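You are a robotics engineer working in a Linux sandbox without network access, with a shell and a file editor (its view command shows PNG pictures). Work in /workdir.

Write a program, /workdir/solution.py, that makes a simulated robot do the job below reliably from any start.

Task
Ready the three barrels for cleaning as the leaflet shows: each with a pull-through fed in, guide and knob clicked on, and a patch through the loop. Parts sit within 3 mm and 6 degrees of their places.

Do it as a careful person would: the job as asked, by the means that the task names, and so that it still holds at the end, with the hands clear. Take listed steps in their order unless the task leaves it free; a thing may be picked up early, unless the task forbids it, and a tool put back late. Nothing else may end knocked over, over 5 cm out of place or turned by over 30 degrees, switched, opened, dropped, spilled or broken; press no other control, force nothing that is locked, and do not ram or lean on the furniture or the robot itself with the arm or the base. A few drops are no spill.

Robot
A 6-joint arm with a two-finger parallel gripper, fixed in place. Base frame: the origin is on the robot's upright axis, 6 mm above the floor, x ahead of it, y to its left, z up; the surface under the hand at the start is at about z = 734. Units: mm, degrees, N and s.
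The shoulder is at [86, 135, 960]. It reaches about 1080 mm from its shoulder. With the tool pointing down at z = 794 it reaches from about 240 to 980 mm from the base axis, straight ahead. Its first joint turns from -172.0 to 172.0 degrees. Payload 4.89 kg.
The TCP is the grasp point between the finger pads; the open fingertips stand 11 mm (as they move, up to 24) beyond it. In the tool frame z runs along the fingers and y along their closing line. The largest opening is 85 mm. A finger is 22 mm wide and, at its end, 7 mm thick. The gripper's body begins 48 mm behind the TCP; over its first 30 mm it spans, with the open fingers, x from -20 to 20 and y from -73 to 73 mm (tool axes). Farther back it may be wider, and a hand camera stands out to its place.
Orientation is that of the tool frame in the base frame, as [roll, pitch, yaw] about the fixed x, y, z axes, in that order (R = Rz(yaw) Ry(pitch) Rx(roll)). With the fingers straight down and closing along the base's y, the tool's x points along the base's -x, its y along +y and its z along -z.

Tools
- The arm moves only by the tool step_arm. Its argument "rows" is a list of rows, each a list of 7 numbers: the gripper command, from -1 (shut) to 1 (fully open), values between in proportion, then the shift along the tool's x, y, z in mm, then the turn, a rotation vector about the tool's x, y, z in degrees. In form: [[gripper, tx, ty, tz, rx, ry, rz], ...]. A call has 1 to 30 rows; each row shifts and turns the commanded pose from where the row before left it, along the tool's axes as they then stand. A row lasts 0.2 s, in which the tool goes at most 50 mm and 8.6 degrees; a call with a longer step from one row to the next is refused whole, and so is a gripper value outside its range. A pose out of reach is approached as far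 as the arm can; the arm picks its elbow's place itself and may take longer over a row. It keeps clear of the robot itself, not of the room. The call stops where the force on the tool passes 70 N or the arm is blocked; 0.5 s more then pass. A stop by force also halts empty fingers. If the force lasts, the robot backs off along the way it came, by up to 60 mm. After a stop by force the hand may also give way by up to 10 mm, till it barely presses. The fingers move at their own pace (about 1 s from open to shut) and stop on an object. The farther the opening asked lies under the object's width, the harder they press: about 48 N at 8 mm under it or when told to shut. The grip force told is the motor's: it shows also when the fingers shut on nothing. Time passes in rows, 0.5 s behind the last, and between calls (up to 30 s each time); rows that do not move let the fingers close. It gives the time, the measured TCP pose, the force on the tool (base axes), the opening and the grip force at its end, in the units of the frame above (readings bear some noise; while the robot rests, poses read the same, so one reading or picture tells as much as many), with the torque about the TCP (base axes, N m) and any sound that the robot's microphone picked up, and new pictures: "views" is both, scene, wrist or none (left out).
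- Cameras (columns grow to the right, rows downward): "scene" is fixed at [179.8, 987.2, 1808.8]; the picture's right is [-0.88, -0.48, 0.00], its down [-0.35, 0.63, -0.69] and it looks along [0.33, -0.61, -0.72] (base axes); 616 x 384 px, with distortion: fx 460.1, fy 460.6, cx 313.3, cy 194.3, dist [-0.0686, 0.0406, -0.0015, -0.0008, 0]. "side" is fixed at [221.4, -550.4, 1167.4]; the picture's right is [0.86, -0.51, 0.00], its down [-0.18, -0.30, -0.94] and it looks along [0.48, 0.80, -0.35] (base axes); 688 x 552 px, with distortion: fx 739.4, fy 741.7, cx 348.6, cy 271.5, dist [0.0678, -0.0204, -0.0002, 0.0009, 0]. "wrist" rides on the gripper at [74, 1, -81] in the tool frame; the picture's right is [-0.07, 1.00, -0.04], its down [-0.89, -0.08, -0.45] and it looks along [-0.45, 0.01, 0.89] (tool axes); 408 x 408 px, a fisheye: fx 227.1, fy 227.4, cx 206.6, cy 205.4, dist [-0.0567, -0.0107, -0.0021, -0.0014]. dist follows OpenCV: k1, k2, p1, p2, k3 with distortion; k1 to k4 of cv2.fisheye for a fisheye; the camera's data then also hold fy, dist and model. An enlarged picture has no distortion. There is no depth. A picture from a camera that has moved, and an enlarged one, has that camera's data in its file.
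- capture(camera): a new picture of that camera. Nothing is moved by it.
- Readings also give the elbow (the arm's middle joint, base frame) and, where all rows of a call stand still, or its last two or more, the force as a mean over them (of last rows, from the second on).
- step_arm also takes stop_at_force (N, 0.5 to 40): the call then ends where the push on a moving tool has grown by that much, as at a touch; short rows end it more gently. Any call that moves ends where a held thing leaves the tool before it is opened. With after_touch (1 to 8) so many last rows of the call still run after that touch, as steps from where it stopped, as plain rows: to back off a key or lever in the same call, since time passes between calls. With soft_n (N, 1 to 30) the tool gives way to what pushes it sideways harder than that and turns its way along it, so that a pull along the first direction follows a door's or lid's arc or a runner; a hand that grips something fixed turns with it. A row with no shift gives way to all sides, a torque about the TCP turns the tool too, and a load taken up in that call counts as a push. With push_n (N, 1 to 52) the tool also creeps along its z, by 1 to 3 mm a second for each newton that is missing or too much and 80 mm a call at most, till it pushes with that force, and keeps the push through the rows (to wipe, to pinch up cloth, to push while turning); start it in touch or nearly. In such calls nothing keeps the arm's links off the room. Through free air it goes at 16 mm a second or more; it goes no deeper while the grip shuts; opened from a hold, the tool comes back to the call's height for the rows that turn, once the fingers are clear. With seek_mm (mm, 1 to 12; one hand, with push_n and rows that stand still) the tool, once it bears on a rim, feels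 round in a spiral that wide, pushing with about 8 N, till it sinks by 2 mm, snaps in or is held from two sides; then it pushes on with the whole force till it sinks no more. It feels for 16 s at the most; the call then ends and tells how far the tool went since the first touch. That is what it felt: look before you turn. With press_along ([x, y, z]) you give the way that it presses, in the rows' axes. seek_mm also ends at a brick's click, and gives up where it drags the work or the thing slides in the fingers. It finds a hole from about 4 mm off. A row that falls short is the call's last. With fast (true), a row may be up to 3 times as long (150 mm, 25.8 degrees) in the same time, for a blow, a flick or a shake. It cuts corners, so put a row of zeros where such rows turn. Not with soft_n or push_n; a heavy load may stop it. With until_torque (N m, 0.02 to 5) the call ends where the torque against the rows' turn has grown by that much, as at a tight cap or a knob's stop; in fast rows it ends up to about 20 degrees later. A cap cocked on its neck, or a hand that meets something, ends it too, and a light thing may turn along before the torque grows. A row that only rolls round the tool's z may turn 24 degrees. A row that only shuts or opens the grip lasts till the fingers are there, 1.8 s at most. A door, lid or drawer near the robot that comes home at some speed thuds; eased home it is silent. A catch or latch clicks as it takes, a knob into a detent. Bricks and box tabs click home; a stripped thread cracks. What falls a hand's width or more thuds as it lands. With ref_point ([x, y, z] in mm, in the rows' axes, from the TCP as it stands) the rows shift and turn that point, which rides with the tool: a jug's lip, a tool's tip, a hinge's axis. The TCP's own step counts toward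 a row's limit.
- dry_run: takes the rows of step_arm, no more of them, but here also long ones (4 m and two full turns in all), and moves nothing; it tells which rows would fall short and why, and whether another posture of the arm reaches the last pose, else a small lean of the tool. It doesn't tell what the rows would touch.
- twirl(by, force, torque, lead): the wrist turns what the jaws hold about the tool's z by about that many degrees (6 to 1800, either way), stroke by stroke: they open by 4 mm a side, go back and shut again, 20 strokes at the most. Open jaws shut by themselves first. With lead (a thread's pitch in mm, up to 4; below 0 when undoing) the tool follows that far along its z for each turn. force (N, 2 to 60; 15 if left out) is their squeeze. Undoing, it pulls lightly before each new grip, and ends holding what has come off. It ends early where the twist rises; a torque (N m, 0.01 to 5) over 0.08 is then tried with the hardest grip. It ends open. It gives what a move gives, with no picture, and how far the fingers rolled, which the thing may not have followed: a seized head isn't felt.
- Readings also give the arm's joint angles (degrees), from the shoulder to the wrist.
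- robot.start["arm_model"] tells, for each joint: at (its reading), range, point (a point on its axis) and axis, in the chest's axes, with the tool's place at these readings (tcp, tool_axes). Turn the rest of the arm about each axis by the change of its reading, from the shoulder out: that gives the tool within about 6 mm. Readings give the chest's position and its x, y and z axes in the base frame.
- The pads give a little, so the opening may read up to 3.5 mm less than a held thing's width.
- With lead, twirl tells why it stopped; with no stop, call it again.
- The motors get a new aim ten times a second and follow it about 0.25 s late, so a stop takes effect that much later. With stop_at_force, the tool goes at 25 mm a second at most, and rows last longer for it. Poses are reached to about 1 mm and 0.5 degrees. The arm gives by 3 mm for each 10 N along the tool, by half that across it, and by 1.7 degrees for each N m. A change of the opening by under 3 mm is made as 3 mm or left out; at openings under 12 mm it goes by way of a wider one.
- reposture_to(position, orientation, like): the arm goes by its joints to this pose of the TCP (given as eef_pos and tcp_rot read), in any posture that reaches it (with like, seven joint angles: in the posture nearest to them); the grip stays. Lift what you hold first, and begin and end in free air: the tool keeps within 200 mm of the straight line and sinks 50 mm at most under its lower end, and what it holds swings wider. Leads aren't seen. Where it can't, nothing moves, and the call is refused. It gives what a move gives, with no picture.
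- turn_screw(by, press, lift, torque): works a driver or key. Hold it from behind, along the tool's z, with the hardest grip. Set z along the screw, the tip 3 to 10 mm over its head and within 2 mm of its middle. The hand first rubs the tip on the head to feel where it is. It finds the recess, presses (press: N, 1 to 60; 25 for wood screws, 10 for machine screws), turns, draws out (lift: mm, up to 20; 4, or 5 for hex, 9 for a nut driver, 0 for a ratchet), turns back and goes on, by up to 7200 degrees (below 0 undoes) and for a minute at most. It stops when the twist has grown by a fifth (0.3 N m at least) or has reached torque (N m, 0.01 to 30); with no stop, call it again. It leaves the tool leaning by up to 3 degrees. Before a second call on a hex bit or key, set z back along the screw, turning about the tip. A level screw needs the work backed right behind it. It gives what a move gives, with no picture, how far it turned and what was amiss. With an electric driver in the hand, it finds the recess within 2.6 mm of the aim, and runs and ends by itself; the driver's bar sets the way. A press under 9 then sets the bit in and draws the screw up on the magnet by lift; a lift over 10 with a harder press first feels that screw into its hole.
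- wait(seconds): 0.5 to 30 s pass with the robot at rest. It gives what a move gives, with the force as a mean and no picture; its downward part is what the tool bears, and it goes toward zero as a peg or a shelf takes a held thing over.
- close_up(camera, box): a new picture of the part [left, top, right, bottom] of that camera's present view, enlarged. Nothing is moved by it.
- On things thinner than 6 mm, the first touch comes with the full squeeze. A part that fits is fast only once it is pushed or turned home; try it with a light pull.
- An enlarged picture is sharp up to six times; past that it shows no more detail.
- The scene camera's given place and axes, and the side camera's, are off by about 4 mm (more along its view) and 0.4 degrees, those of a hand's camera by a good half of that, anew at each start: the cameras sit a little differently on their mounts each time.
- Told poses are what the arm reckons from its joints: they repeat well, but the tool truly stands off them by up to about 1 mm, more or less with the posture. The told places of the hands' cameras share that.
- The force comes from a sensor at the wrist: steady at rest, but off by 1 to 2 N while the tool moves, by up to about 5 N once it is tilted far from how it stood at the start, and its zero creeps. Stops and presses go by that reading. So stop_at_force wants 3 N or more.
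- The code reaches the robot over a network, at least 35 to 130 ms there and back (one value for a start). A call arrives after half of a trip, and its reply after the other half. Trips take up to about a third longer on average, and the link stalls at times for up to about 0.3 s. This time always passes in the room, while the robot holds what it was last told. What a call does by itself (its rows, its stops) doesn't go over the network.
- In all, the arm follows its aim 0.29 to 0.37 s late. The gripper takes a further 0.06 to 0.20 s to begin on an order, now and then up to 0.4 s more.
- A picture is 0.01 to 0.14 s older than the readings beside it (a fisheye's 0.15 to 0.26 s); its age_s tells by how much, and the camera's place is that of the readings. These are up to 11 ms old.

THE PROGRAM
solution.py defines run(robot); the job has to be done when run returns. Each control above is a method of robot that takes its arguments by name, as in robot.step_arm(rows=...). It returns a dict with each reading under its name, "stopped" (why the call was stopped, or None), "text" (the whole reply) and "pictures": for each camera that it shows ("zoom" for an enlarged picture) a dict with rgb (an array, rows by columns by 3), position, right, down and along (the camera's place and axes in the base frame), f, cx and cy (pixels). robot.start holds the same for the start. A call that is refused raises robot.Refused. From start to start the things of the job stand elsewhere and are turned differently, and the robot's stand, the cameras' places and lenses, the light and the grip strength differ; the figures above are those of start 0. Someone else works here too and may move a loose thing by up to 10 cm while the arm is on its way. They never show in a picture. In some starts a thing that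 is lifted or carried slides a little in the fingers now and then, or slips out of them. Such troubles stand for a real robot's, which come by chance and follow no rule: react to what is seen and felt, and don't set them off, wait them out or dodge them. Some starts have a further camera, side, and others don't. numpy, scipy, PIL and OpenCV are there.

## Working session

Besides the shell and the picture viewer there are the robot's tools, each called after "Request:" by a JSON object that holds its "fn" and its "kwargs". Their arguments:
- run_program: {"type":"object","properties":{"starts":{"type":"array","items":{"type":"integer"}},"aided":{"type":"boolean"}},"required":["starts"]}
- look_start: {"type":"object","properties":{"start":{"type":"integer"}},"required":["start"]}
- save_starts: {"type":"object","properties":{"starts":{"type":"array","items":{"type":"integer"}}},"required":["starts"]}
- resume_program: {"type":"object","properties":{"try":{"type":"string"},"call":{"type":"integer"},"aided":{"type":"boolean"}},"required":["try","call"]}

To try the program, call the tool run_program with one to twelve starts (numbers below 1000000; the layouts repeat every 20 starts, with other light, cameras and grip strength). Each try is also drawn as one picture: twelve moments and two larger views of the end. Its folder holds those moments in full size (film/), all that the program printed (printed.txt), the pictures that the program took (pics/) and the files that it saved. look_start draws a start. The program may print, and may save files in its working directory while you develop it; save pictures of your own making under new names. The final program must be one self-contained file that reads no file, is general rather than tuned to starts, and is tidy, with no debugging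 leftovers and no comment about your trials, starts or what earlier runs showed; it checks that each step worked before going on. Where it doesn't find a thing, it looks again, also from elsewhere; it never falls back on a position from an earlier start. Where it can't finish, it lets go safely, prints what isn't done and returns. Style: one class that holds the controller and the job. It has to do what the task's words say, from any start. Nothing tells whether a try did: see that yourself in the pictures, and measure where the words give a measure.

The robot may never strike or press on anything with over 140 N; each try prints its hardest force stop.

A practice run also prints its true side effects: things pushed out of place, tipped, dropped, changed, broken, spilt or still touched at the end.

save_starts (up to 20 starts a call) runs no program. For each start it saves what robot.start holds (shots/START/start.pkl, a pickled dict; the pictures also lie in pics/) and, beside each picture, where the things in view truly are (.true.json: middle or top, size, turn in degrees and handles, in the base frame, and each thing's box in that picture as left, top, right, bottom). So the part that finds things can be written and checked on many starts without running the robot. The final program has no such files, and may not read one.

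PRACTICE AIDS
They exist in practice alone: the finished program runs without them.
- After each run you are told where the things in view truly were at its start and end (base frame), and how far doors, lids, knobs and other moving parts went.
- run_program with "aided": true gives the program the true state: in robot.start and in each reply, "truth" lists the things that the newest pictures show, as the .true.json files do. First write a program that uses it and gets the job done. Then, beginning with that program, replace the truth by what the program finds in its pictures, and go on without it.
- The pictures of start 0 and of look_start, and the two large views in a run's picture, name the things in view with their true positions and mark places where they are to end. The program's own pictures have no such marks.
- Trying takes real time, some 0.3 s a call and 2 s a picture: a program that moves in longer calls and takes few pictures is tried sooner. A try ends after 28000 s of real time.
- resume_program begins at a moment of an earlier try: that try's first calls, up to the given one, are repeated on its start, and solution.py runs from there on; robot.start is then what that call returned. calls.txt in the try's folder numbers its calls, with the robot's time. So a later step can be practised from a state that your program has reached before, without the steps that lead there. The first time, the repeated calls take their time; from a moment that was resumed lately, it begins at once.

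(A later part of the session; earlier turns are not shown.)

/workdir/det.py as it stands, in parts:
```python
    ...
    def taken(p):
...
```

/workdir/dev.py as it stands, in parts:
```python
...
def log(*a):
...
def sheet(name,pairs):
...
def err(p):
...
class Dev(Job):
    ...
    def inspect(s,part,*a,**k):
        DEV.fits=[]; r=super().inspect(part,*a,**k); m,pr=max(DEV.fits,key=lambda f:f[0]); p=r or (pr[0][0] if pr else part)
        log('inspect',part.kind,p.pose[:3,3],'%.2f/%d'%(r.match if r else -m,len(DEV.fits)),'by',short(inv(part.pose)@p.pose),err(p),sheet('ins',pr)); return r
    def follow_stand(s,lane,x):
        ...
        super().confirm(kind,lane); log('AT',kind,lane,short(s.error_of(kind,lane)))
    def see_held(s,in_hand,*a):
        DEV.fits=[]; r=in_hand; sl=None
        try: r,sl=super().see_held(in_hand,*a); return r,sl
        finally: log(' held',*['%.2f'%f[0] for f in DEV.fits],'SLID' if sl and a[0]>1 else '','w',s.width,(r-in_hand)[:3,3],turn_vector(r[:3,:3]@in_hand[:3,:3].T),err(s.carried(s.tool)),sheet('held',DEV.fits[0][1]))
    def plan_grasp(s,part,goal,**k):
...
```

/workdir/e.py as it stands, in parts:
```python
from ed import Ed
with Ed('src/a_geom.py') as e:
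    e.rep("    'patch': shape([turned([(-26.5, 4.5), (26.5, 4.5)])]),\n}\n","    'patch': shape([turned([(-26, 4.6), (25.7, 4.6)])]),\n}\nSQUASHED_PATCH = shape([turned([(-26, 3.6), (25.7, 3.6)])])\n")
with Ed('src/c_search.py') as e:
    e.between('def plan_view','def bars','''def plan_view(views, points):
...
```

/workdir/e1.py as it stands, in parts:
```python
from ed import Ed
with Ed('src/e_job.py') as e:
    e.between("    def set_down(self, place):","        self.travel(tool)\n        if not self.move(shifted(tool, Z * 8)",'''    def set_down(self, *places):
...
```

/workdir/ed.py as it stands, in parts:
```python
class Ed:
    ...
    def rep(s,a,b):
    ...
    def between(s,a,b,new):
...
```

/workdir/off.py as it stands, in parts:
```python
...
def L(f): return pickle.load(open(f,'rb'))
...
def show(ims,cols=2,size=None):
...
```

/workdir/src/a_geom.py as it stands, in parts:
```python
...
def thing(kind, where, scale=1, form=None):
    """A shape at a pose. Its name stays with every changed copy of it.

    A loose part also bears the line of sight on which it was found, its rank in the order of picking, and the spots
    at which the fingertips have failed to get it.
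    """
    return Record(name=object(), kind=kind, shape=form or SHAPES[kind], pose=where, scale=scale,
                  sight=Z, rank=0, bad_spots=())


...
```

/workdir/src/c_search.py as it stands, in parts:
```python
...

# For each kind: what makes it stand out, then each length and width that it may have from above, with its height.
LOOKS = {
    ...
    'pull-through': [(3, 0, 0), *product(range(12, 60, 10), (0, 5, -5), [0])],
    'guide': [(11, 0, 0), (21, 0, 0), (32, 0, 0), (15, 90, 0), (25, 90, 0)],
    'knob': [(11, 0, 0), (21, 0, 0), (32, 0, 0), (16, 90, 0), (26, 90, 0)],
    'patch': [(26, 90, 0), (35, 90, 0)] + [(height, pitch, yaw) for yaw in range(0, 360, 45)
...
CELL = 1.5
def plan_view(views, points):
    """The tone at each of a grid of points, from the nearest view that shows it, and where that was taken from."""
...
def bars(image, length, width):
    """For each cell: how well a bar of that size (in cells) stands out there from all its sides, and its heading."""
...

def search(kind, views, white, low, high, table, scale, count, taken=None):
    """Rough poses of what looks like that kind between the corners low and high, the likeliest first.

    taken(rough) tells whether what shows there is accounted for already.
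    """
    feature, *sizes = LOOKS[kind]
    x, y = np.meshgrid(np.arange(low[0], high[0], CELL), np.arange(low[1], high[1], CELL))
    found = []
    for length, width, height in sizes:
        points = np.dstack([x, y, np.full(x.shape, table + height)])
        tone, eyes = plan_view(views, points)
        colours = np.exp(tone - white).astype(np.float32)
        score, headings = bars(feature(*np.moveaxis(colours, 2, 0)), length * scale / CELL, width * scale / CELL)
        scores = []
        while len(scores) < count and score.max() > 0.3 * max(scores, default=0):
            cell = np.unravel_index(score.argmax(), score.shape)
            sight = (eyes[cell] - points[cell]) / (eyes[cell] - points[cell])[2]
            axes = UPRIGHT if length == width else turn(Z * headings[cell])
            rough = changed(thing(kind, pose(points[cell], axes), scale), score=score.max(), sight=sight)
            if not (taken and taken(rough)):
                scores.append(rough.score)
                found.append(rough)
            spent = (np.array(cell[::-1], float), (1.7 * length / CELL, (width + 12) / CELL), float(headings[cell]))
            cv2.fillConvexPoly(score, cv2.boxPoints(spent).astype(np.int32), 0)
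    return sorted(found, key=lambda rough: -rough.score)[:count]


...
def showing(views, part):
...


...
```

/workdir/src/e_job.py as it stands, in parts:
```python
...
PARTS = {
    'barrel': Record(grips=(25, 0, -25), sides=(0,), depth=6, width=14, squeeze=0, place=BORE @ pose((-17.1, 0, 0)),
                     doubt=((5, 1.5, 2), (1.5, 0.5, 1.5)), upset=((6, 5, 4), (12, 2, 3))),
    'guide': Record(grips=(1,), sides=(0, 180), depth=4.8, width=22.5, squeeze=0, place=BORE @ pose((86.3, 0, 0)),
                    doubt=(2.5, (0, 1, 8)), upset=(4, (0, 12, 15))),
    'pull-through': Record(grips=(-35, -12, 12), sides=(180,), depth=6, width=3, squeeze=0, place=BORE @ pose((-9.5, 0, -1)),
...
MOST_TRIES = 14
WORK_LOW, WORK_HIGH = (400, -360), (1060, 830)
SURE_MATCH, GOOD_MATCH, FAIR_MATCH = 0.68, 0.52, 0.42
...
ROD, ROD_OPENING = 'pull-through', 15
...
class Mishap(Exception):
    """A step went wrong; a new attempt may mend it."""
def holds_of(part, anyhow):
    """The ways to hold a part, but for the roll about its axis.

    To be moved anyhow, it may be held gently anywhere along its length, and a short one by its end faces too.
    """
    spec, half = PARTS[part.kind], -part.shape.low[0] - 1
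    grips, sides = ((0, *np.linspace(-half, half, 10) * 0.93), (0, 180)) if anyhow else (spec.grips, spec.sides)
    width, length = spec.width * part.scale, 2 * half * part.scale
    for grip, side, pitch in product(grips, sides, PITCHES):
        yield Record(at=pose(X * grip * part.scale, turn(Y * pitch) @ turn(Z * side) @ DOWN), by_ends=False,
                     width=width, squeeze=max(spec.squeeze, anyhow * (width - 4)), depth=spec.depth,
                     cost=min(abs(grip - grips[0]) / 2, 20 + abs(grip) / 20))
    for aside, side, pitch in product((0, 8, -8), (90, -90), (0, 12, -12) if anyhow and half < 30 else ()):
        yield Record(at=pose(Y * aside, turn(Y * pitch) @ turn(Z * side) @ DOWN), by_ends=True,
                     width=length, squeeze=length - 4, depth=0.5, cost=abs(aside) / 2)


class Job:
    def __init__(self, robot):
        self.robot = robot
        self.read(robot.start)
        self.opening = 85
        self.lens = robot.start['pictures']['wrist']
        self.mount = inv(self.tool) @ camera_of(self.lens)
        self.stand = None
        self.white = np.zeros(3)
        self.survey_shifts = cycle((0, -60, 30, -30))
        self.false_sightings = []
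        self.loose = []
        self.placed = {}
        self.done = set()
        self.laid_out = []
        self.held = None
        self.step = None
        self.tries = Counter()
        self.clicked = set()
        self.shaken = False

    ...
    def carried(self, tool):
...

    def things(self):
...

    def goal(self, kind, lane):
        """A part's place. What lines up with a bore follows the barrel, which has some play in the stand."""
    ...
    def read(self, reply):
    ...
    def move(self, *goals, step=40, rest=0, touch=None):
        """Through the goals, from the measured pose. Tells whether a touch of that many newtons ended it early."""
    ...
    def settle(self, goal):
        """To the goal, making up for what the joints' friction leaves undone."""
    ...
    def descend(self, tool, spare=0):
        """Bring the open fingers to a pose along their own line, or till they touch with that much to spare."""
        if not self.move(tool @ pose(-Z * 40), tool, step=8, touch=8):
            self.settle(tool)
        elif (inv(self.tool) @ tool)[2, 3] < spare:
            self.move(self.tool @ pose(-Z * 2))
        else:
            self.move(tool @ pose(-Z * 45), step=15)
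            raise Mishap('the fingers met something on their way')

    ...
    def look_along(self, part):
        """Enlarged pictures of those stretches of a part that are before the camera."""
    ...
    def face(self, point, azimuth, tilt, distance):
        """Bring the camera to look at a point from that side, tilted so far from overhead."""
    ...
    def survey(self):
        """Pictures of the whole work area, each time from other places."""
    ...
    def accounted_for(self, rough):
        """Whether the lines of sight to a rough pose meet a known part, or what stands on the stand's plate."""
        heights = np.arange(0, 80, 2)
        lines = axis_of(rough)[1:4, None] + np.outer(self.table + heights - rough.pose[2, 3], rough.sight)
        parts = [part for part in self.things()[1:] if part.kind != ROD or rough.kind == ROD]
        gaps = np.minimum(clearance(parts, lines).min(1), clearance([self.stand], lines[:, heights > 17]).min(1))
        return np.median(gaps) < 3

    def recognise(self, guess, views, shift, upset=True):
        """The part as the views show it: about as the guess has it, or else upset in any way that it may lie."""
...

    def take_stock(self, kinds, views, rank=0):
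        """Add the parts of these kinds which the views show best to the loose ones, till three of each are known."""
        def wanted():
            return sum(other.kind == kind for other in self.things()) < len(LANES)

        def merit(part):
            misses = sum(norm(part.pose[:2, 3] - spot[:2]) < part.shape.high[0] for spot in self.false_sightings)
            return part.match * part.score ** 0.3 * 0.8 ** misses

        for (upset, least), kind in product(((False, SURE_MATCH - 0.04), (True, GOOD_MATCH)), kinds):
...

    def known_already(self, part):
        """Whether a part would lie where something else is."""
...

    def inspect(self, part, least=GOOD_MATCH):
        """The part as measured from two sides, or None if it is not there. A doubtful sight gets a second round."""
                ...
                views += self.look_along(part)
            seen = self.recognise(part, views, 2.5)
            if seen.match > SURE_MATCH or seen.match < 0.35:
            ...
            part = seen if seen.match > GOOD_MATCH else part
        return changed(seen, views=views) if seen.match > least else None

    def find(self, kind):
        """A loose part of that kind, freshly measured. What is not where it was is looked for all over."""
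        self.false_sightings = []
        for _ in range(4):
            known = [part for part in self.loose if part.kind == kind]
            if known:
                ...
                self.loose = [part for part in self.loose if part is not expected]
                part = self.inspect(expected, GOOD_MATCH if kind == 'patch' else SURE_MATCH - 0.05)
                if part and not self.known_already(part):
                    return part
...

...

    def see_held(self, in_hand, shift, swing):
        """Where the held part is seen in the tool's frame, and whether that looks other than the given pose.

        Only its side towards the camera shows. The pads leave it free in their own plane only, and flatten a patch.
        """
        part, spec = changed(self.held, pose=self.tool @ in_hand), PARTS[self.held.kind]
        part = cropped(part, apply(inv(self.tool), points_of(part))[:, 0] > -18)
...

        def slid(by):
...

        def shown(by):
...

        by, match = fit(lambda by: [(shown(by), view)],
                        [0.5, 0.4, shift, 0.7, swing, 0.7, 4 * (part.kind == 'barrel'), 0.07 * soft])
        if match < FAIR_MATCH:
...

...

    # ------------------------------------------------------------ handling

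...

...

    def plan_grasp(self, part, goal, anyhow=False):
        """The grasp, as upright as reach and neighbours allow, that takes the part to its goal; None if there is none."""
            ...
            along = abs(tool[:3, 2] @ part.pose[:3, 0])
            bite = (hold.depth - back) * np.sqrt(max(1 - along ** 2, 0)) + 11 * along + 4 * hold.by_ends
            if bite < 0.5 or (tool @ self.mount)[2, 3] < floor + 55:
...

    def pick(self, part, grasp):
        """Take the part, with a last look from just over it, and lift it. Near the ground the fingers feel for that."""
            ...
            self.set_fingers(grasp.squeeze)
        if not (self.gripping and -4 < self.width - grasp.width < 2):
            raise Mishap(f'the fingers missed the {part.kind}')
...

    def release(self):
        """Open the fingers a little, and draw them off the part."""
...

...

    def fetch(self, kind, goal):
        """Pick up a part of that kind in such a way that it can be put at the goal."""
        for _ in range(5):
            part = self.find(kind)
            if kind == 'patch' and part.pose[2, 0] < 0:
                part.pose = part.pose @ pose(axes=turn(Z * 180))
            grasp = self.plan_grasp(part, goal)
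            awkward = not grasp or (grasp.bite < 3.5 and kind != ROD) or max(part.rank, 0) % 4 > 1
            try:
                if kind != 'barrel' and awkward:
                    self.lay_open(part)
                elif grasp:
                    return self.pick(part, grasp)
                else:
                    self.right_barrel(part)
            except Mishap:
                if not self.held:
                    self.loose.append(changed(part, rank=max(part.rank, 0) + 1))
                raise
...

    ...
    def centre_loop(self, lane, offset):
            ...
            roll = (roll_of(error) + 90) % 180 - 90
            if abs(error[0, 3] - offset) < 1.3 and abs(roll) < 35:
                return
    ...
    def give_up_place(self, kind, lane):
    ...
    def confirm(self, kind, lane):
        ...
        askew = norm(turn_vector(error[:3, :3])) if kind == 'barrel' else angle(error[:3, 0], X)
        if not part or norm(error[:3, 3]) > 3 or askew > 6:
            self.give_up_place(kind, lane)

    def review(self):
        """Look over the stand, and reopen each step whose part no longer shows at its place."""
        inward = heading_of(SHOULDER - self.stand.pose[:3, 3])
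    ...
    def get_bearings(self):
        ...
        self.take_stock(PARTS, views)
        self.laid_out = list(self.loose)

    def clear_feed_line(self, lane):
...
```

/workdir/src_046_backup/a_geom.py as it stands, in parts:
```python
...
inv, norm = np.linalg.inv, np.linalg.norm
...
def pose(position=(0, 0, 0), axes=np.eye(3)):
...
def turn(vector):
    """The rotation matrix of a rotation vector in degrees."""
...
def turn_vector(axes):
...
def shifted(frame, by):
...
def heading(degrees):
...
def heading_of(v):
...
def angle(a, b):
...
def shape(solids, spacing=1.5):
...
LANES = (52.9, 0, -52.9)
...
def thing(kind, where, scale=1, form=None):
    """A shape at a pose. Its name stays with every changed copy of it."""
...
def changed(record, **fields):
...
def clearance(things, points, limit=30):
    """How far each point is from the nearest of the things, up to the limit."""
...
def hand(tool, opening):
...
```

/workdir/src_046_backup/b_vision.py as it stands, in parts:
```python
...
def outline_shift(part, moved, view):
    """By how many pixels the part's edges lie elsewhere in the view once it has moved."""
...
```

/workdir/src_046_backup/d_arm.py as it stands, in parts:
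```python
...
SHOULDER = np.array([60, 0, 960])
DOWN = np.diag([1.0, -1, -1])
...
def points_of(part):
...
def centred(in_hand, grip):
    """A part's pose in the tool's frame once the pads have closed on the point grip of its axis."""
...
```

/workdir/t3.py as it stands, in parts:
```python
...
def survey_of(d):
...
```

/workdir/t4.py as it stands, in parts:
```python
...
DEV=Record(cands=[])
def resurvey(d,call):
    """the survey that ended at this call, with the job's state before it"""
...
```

View /workdir/v/m.png

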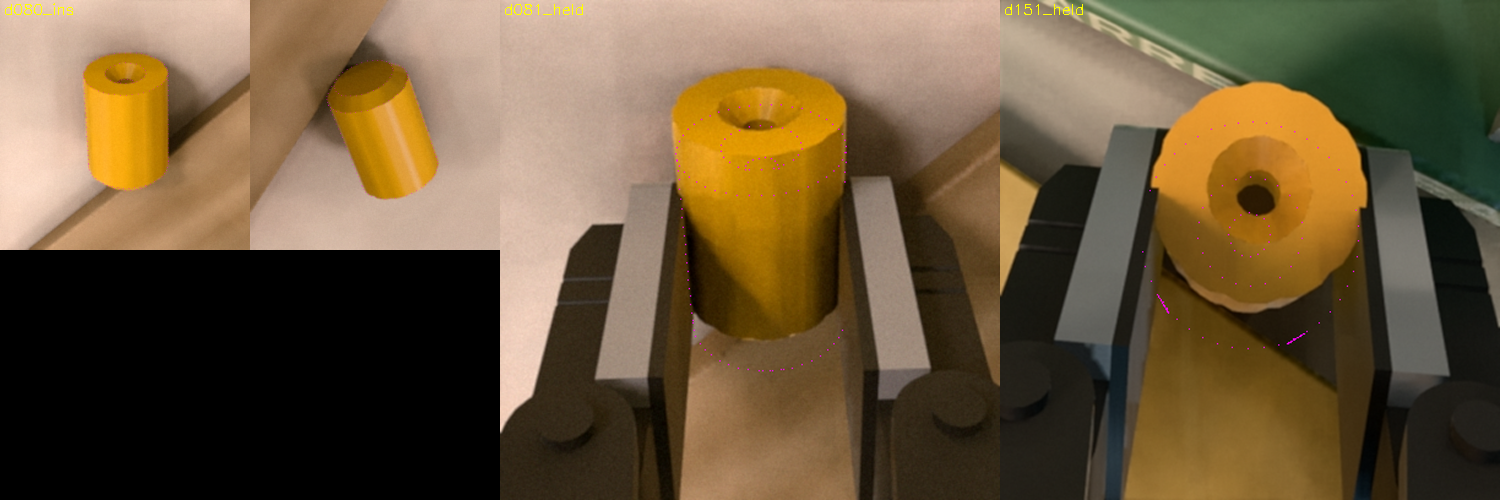

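```bash
cd /workdir && python - <<'E'
from ed import Ed
with Ed('src/a_geom.py') as e:
    e.rep("""    A loose part also bears the line of sight on which it was found, its rank in the order of picking, and the spots
    at which the fingertips have failed to get it.""","""    A loose part also bears the line of sight on which it was found, whether that sighting was a sure one, its rank in
    the order of picking, and the spots at which the fingertips have failed to get it.""")
    e.rep("sight=Z, rank=0, bad_spots=())","sight=Z, sure=True, rank=0, bad_spots=())")
with Ed('src/c_search.py') as e:
    e.rep("""    'guide': [(11, 0, 0), (21, 0, 0), (32, 0, 0), (15, 90, 0), (25, 90, 0)],
    'knob': [(11, 0, 0), (21, 0, 0), (32, 0, 0), (16, 90, 0), (26, 90, 0)],""","""    'guide': [(15, 90, 0), (25, 90, 0), (32, 0, 0), *product((11, 21), [0], range(0, 180, 45))],
    'knob': [(16, 90, 0), (26, 90, 0), (32, 0, 0), *product((11, 21), [0], range(0, 180, 45))],""")
    e.rep("scale, count, taken=None):","scale, count, taken=None, earlier=None):")
    e.rep("    taken(rough) tells whether what shows there is accounted for already.\n","    taken(rough) tells whether what shows there is accounted for already. Given earlier views, a thing stands out by\n    being new at its place, whatever its colour.\n")
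    e.rep("""        colours = np.exp(tone - white).astype(np.float32)
        score, headings = bars(feature(*np.moveaxis(colours, 2, 0)), length * scale / CELL, width * scale / CELL)
""","""        if earlier:
            image = novelty(tone - plan_view(earlier, points)[0])
        else:
            image = feature(*np.moveaxis(np.exp(tone - white).astype(np.float32), 2, 0))
        score, headings = bars(image, length * scale / CELL, width * scale / CELL)
""")
    e.rep("# For each kind: what makes it stand out",'''def novelty(change):
    return np.minimum(norm(change - np.nanmedian(change, axis=(0, 1)), axis=2), 0.2)


# For each kind: what makes it stand out''')
with Ed('src/e_job.py') as e:
    e.rep("if part.kind != ROD or rough.kind == ROD]","if (part.kind, rough.kind) != (ROD, 'barrel')]")
    e.rep("cycle((0, -60, 30, -30))\n","cycle((0, 0, -60, 30))\n        self.first_views = None\n")
    e.rep("        self.laid_out = list(self.loose)\n","        self.first_views, self.laid_out = views, list(self.loose)\n")
    e.between("    def take_stock(self, kinds, views, rank=0):","    def known_already(",'''    def sightings(self, kind, views):
        """Rough poses of what has the colour of that kind, and of what has turned up since the first survey."""
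        def not_new(rough):
            return self.accounted_for(rough) or clearance(self.laid_out, rough.pose[None, :3, 3])[0] < 3

        scene = kind, views, self.white, WORK_LOW, WORK_HIGH, self.table, self.scale
        new = search(*scene, 6, not_new, self.first_views) if self.first_views else []
        return search(*scene, 10, self.accounted_for) + new

    def take_stock(self, kinds, views, rank=0):
        """Add the parts of these kinds which the views show best to the loose ones, till three of each are known."""
        def wanted():
            return sum(other.kind == kind for other in self.things()) < len(LANES)

        def sure(part):
            return part.match > SURE_MATCH and len(showing(views, part)) > 1

        def merit(part):
            misses = sum(norm(part.pose[:2, 3] - spot[:2]) < part.shape.high[0] for spot in self.false_sightings)
            return part.match * part.score ** 0.3 * 0.8 ** misses * (1.15 if sure(part) else 1)

        for (upset, least), kind in product(((False, SURE_MATCH - 0.04), (True, GOOD_MATCH)), kinds):
            if wanted() and (upset or not self.first_views):
                parts = [self.recognise(rough, showing(views, rough), PARTS[kind].doubt[0], upset)
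                         for rough in self.sightings(kind, views)]
                DEV.cands.append(parts)
                for part in sorted(parts, key=merit, reverse=True):
                    if wanted() and part.match > least and not self.known_already(part):
                        self.loose.append(changed(part, sure=sure(part), rank=rank if sure(part) else 1))

''')
    e.between("    def inspect(self, part, least=GOOD_MATCH):","            seen = self.recognise(part, views, 2.5)",'''    def inspect(self, part, least=GOOD_MATCH, afar=False):
        """The part as measured from two sides, or None if it is not there. A doubtful sight gets a second round."""
        for aside in (0, 25):
            middle, views = part.pose[:3, 3], []
            if afar or part.kind in ('barrel', 'patch'):
                tilt, azimuths = 26, heading_of(SHOULDER - middle) + np.array([-50, 50])
            elif part.kind == ROD:
                tilt, azimuths = 22, heading_of(part.pose[:3, 0]) + np.array([-90, 90])
            else:
                tilt, azimuths = 34, heading_of(part.pose[:3, 0]) + np.array([0, 180])
            for azimuth in sorted(azimuths + aside, key=lambda azimuth: angle(heading(azimuth), self.tool[:3, 0])):
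                self.face(middle, azimuth, tilt, 440 if afar else 230)
                views += self.look_along(part)
''')
    e.rep("        return changed(seen, views=views) if","        return changed(seen, views=views, sure=True) if")
    e.rep('''What is not where it was is looked for all over."""''','''What is not where it was is looked for all over.

        A doubtful sighting may be a mere picture on something tall, so it is first checked from afar.
        """''')
    e.rep("                part = self.inspect(expected, GOOD_MATCH if kind == 'patch' else SURE_MATCH - 0.05)\n","""                least = GOOD_MATCH if kind == 'patch' else SURE_MATCH - 0.05
                part = expected if expected.sure else self.inspect(expected, least - 0.03, afar=True)
                part = part and self.inspect(part, least)
""")
    # holds
    e.rep("    To be moved anyhow, it may be held gently anywhere along its length, and a short one by its end faces too.","    To be moved anyhow, it may be held gently anywhere along its length, and a short one also askew or by its ends.")
    e.rep("by_ends=False,","skew=0,")
    e.between("    for aside, side, pitch in product((0, 8, -8), (90, -90)","class Job:",'''    for aside, side, pitch in product((0, 8, -8), range(0, 360, 30), (0, 12, -12) if anyhow and half < 30 else ()):
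        straight, skew = np.abs(heading(side)[:2])
        if side % 180:
            yield Record(at=pose(axes=turn(Y * pitch) @ turn(Z * side) @ DOWN) @ pose(X * aside), skew=skew,
                         width=skew * length + straight * width, squeeze=(width if side % 90 else length) - 4,
                         depth=spec.depth - 4 * skew ** 6, cost=abs(aside) / 2 + 30 * straight ** 0.3)


''')
    e.rep("+ 4 * hold.by_ends","+ 4 * hold.skew ** 6")
    e.between("        if not (self.gripping and -4 < self.width - grasp.width < 2):","    def release(self):",'''        if not (self.gripping and PARTS[part.kind].width * self.scale - 4 < self.width < grasp.width + 2):
            raise Mishap(f'the fingers missed the {part.kind}')
        self.held = changed(part, in_hand=inv(self.tool) @ part.pose, grip=grasp.at[0, 3], slid=False, bad_spots=())
        if not grasp.skew:
            in_hand = centred(self.held.in_hand, self.held.grip)
            still, pushed = (self.see_held(in_hand, *doubt) for doubt in (((0.5, 0.4), 0.25), ((4, 0.8), 4)))
            self.follow_held(pushed if pushed.match > still.match + 0.15 else still)
        way_out = self.way_out()
        self.move(*(shifted(self.tool, way_out + Z * rise) for rise in (2, 25)[not way_out.any():]), step=8)

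    def way_out(self):
        """The least shift along the ground from where the hand and its part rise without lifting another part."""
        points = np.vstack([points_of(self.carried(self.tool)), points_of(hand(self.tool, self.width))])
        rising = np.vstack([points + Z * rise for rise in range(6, 36, 6)])
        shifts = [heading(degrees) * length for length in (0, 3, 6, 9) for degrees in range(0, 360, 45)]
        return max(shifts, key=lambda shift: clearance(self.things()[1:], rising + shift, 1).min())

''')
    e.between("    def see_held(self, in_hand, shift, swing):","        part, spec = changed(self.held, pose=self.tool @ in_hand)",'''    def see_held(self, in_hand, shift, swing):
        """Where and how well the held part is seen in the tool's frame, and whether that looks other than the given pose.

        Only its side towards the camera shows. The pads leave it free in their own plane only, and flatten a patch.
        """
''')
    e.between("                        [0.5, 0.4, shift, 0.7, swing, 0.7,","    # ------------------------------------------------------------ handling",'''                        [shift[0], 0.4, shift[1], 0.7, swing, 0.7, 4 * (part.kind == 'barrel'), 0.07 * soft])
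        moved = match > 0 and outline_shift(shown(by * (np.arange(8) == 7)), shown(by), view) > 3.5
        return Record(in_hand=slid(by), match=match, moved=moved)

    def follow_held(self, seen):
        if seen.match < FAIR_MATCH:
            raise Mishap(f'the {self.held.kind} is not in the fingers as it should be')
        self.held.in_hand = seen.in_hand

    def check_held(self, swing=4):
        """Follow any slide of the held part since it was last seen."""
        seen = self.see_held(self.held.in_hand, (0.5, 2.5), swing)
        if seen.moved or seen.match < FAIR_MATCH:
            self.follow_held(seen)
            self.held.slid = True

''')
    e.rep('''        if not self.move(tool @ pose(-Z * 40), tool, step=8, touch=8):
            self.settle(tool)
        elif (inv(self.tool) @ tool)[2, 3] < spare:
            self.move(self.tool @ pose(-Z * 2))
''','''        free = self.force
        if not self.move(tool @ pose(-Z * 40), tool, step=8, touch=8):
            self.settle(tool @ pose(-Z * 1.5 * ((free - self.force) @ tool[:3, 2] > 4)))
        elif (inv(self.tool) @ tool)[2, 3] < spare:
            self.move(self.tool @ pose(-Z * 2))
''')
    e.between("    def fetch(self, kind, goal):","            except Mishap:\n                if not self.held:",'''    def fetch(self, kind, goal):
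        """Pick up a part of that kind in such a way that it can be put at the goal.

        One that lies awkwardly is laid better first; so is any, every other time, once a step has failed twice.
        """
        detour = self.tries[self.step] in range(3, MOST_TRIES, 2)
        for _ in range(5):
            part = self.find(kind)
            if kind == 'patch' and part.pose[2, 0] < 0:
                part.pose = part.pose @ pose(axes=turn(Z * 180))
            grasp = self.plan_grasp(part, goal)
            fallen = all(norm((part.pose - other.pose)[:3, 3]) > 5 for other in self.laid_out)
            awkward, detour = not grasp or grasp.bite < min(3.5, grasp.width - 2) or (detour and fallen), False
            try:
                if not awkward:
                    return self.pick(part, grasp)
                (self.right_barrel if kind == 'barrel' else self.lay_open)(part)
''')
    e.rep("< 1.3 and abs(roll) < 35:","< 0.85 + 0.15 * attempt and abs(roll) < 35:")
    e.rep('''        if not part or norm(error[:3, 3]) > 3 or askew > 6:
            self.give_up_place(kind, lane)
''','''        if not part or norm(error[:3, 3]) > 3 or askew > 6:
            if part and self.snapped and norm(error[:3, 3]) < 12:
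                raise Mishap(f'the {kind} is on, but off its place')
            self.give_up_place(kind, lane)
''')
with Ed('dev.py') as e:
    e.between("    def see_held(s,in_hand,*a):","    def plan_grasp(",'''    def see_held(s,in_hand,*a):
        DEV.fits=[]; R=super().see_held(in_hand,*a); r=R.in_hand; wide=a[0][0]>1
        log(' wide' if wide else ' held','%.2f'%R.match,'SLID' if R.moved and a[0][1]>1 else '','w',s.width,(r-in_hand)[:3,3],turn_vector(r[:3,:3]@in_hand[:3,:3].T),err(s.carried(s.tool)),'' if wide else sheet('held',DEV.fits[0][1])); return R
''')
    e.rep("log('inspect',part.kind","log('glance' if k.get('afar') else 'inspect',part.kind")
E
cat > t9.py <<'E'
exec(open('t4.py').read().split("if __name__")[0])
ims=[]
for d,call,kind,xy in (('048_start88',None,'guide',(891,64)),('048_start89',None,'guide',(844,-74))):
    calls=[int(l.split()[0]) for l in open('runs/'+d+'/log.txt') if 'stock '+kind in l][1:]
    s,v0=resurvey('runs/'+d,30); 
    import t3; s0,v0=t3.survey_of('runs/'+d)
    for call in calls[::-1][:4]:
        s,vs=resurvey('runs/'+d,call)
        if abs(vs[0].camera[1,3]-v0[0].camera[1,3])<12: break
    s.first_views=v0; s.laid_out=[thing(*p) for p in L('runs/'+d+'/state29.pkl')['loose']]; s.loose=[p for p in s.loose if p.kind!=kind]
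    for v in vs: v.blockers=s.things()
    t=time.time(); DEV.cands=[]; s.take_stock([kind],vs)
    print(d,call,len(vs),(vs[0].camera-v0[0].camera)[:3,3],'%.0fs'%(time.time()-t),xy,[(p.pose[:3,3].round(),p.match.round(2),p.sure) for p in s.loose if p.kind==kind])
    print([(*p.pose[:2,3].round().astype(int).tolist(),round(float(p.score),2),round(float(p.match),2)) for p in DEV.cands[-1][10:]])
    x, y = np.meshgrid(np.arange(WORK_LOW[0], WORK_HIGH[0], CELL), np.arange(WORK_LOW[1], WORK_HIGH[1], CELL)); P=np.dstack([x,y,0*x+s.table+20])
    ims.append(cv2.cvtColor(np.nan_to_num(novelty(plan_view(vs,P)[0]-plan_view(v0,P)[0])*1270).astype(np.uint8).T,cv2.COLOR_GRAY2RGB))
show(ims,2,700)
E
python t9.py
```

```text
048_start88 485 10 [4.47 5.03 8.59] 46s (891, 64) [(array([631., 230., 758.]), np.float64(0.54), np.False_)]
[(517, 656, 0.08, 0.68), (979, 231, 0.07, 0.55), (437, -134, 0.07, 0.3), (1022, 370, 0.06, 0.51), (972, 190, 0.06, 0.5), (538, 636, 0.06, 0.46)]
048_start89 543 10 [-1.51  2.9  14.89] 29s (844, -74) [(array([ 838., -315.,  763.]), np.float64(0.76), False)]
[(849, -351, 0.08, 0.68), (461, -99, 0.07, 0.29), (897, 318, 0.07, 0.92), (994, 712, 0.06, 0.48), (599, 624, 0.06, 0.64), (868, -82, 0.06, 0.47)]
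```

View /workdir/v/m.png

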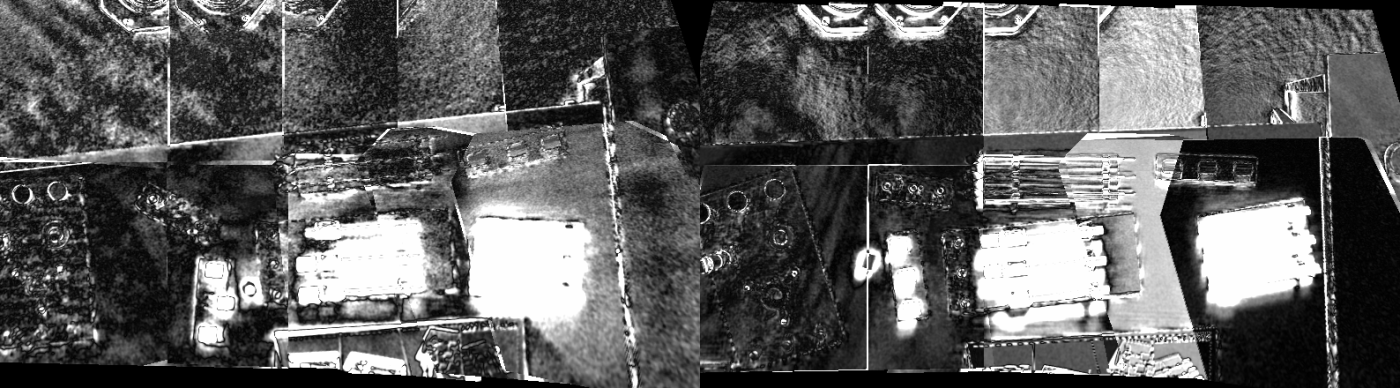

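```bash
cd /workdir && ls && wc -l src/* && cat mk.sh && cat t9.py
```

```text
__pycache__
base.py
cal.pkl
calib.py
det.py
dev.py
dims.py
e.py
e1.py
ed.py
hang.sh
lg.sh
mis.sh
mk.sh
mont.py
off.py
pics
runs
shots
slips.py
solution.py
src
src_046_backup
start0
stress.py
t.py
t1.py
t2.py
t3.py
t4.py
t5.py
t6.py
t7.py
t8.py
t9.py
tools.py
v
x.py
x0.npy
  226 src/a_geom.py
  141 src/b_vision.py
  158 src/c_search.py
   88 src/d_arm.py
  988 src/e_job.py
 1601 total
#!/bin/bash
cd /workdir; if [ "$1" = clean ]; then cat src/[a-e]_*.py > solution.py; else cat src/[a-e]_*.py dev.py "$@" > solution.py; fi; python3 -m py_compile solution.py && wc -l solution.py
exec(open('t4.py').read().split("if __name__")[0])
ims=[]
for d,call,kind,xy in (('048_start88',None,'guide',(891,64)),('048_start89',None,'guide',(844,-74))):
    calls=[int(l.split()[0]) for l in open('runs/'+d+'/log.txt') if 'stock '+kind in l][1:]
    s,v0=resurvey('runs/'+d,30); 
    import t3; s0,v0=t3.survey_of('runs/'+d)
    for call in calls[::-1][:4]:
        s,vs=resurvey('runs/'+d,call)
        if abs(vs[0].camera[1,3]-v0[0].camera[1,3])<12: break
    s.first_views=v0; s.laid_out=[thing(*p) for p in L('runs/'+d+'/state29.pkl')['loose']]; s.loose=[p for p in s.loose if p.kind!=kind]
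    for v in vs: v.blockers=s.things()
    t=time.time(); DEV.cands=[]; s.take_stock([kind],vs)
    print(d,call,len(vs),(vs[0].camera-v0[0].camera)[:3,3],'%.0fs'%(time.time()-t),xy,[(p.pose[:3,3].round(),p.match.round(2),p.sure) for p in s.loose if p.kind==kind])
    print([(*p.pose[:2,3].round().astype(int).tolist(),round(float(p.score),2),round(float(p.match),2)) for p in DEV.cands[-1][10:]])
    x, y = np.meshgrid(np.arange(WORK_LOW[0], WORK_HIGH[0], CELL), np.arange(WORK_LOW[1], WORK_HIGH[1], CELL)); P=np.dstack([x,y,0*x+s.table+20])
    ims.append(cv2.cvtColor(np.nan_to_num(novelty(plan_view(vs,P)[0]-plan_view(v0,P)[0])*1270).astype(np.uint8).T,cv2.COLOR_GRAY2RGB))
show(ims,2,700)
```

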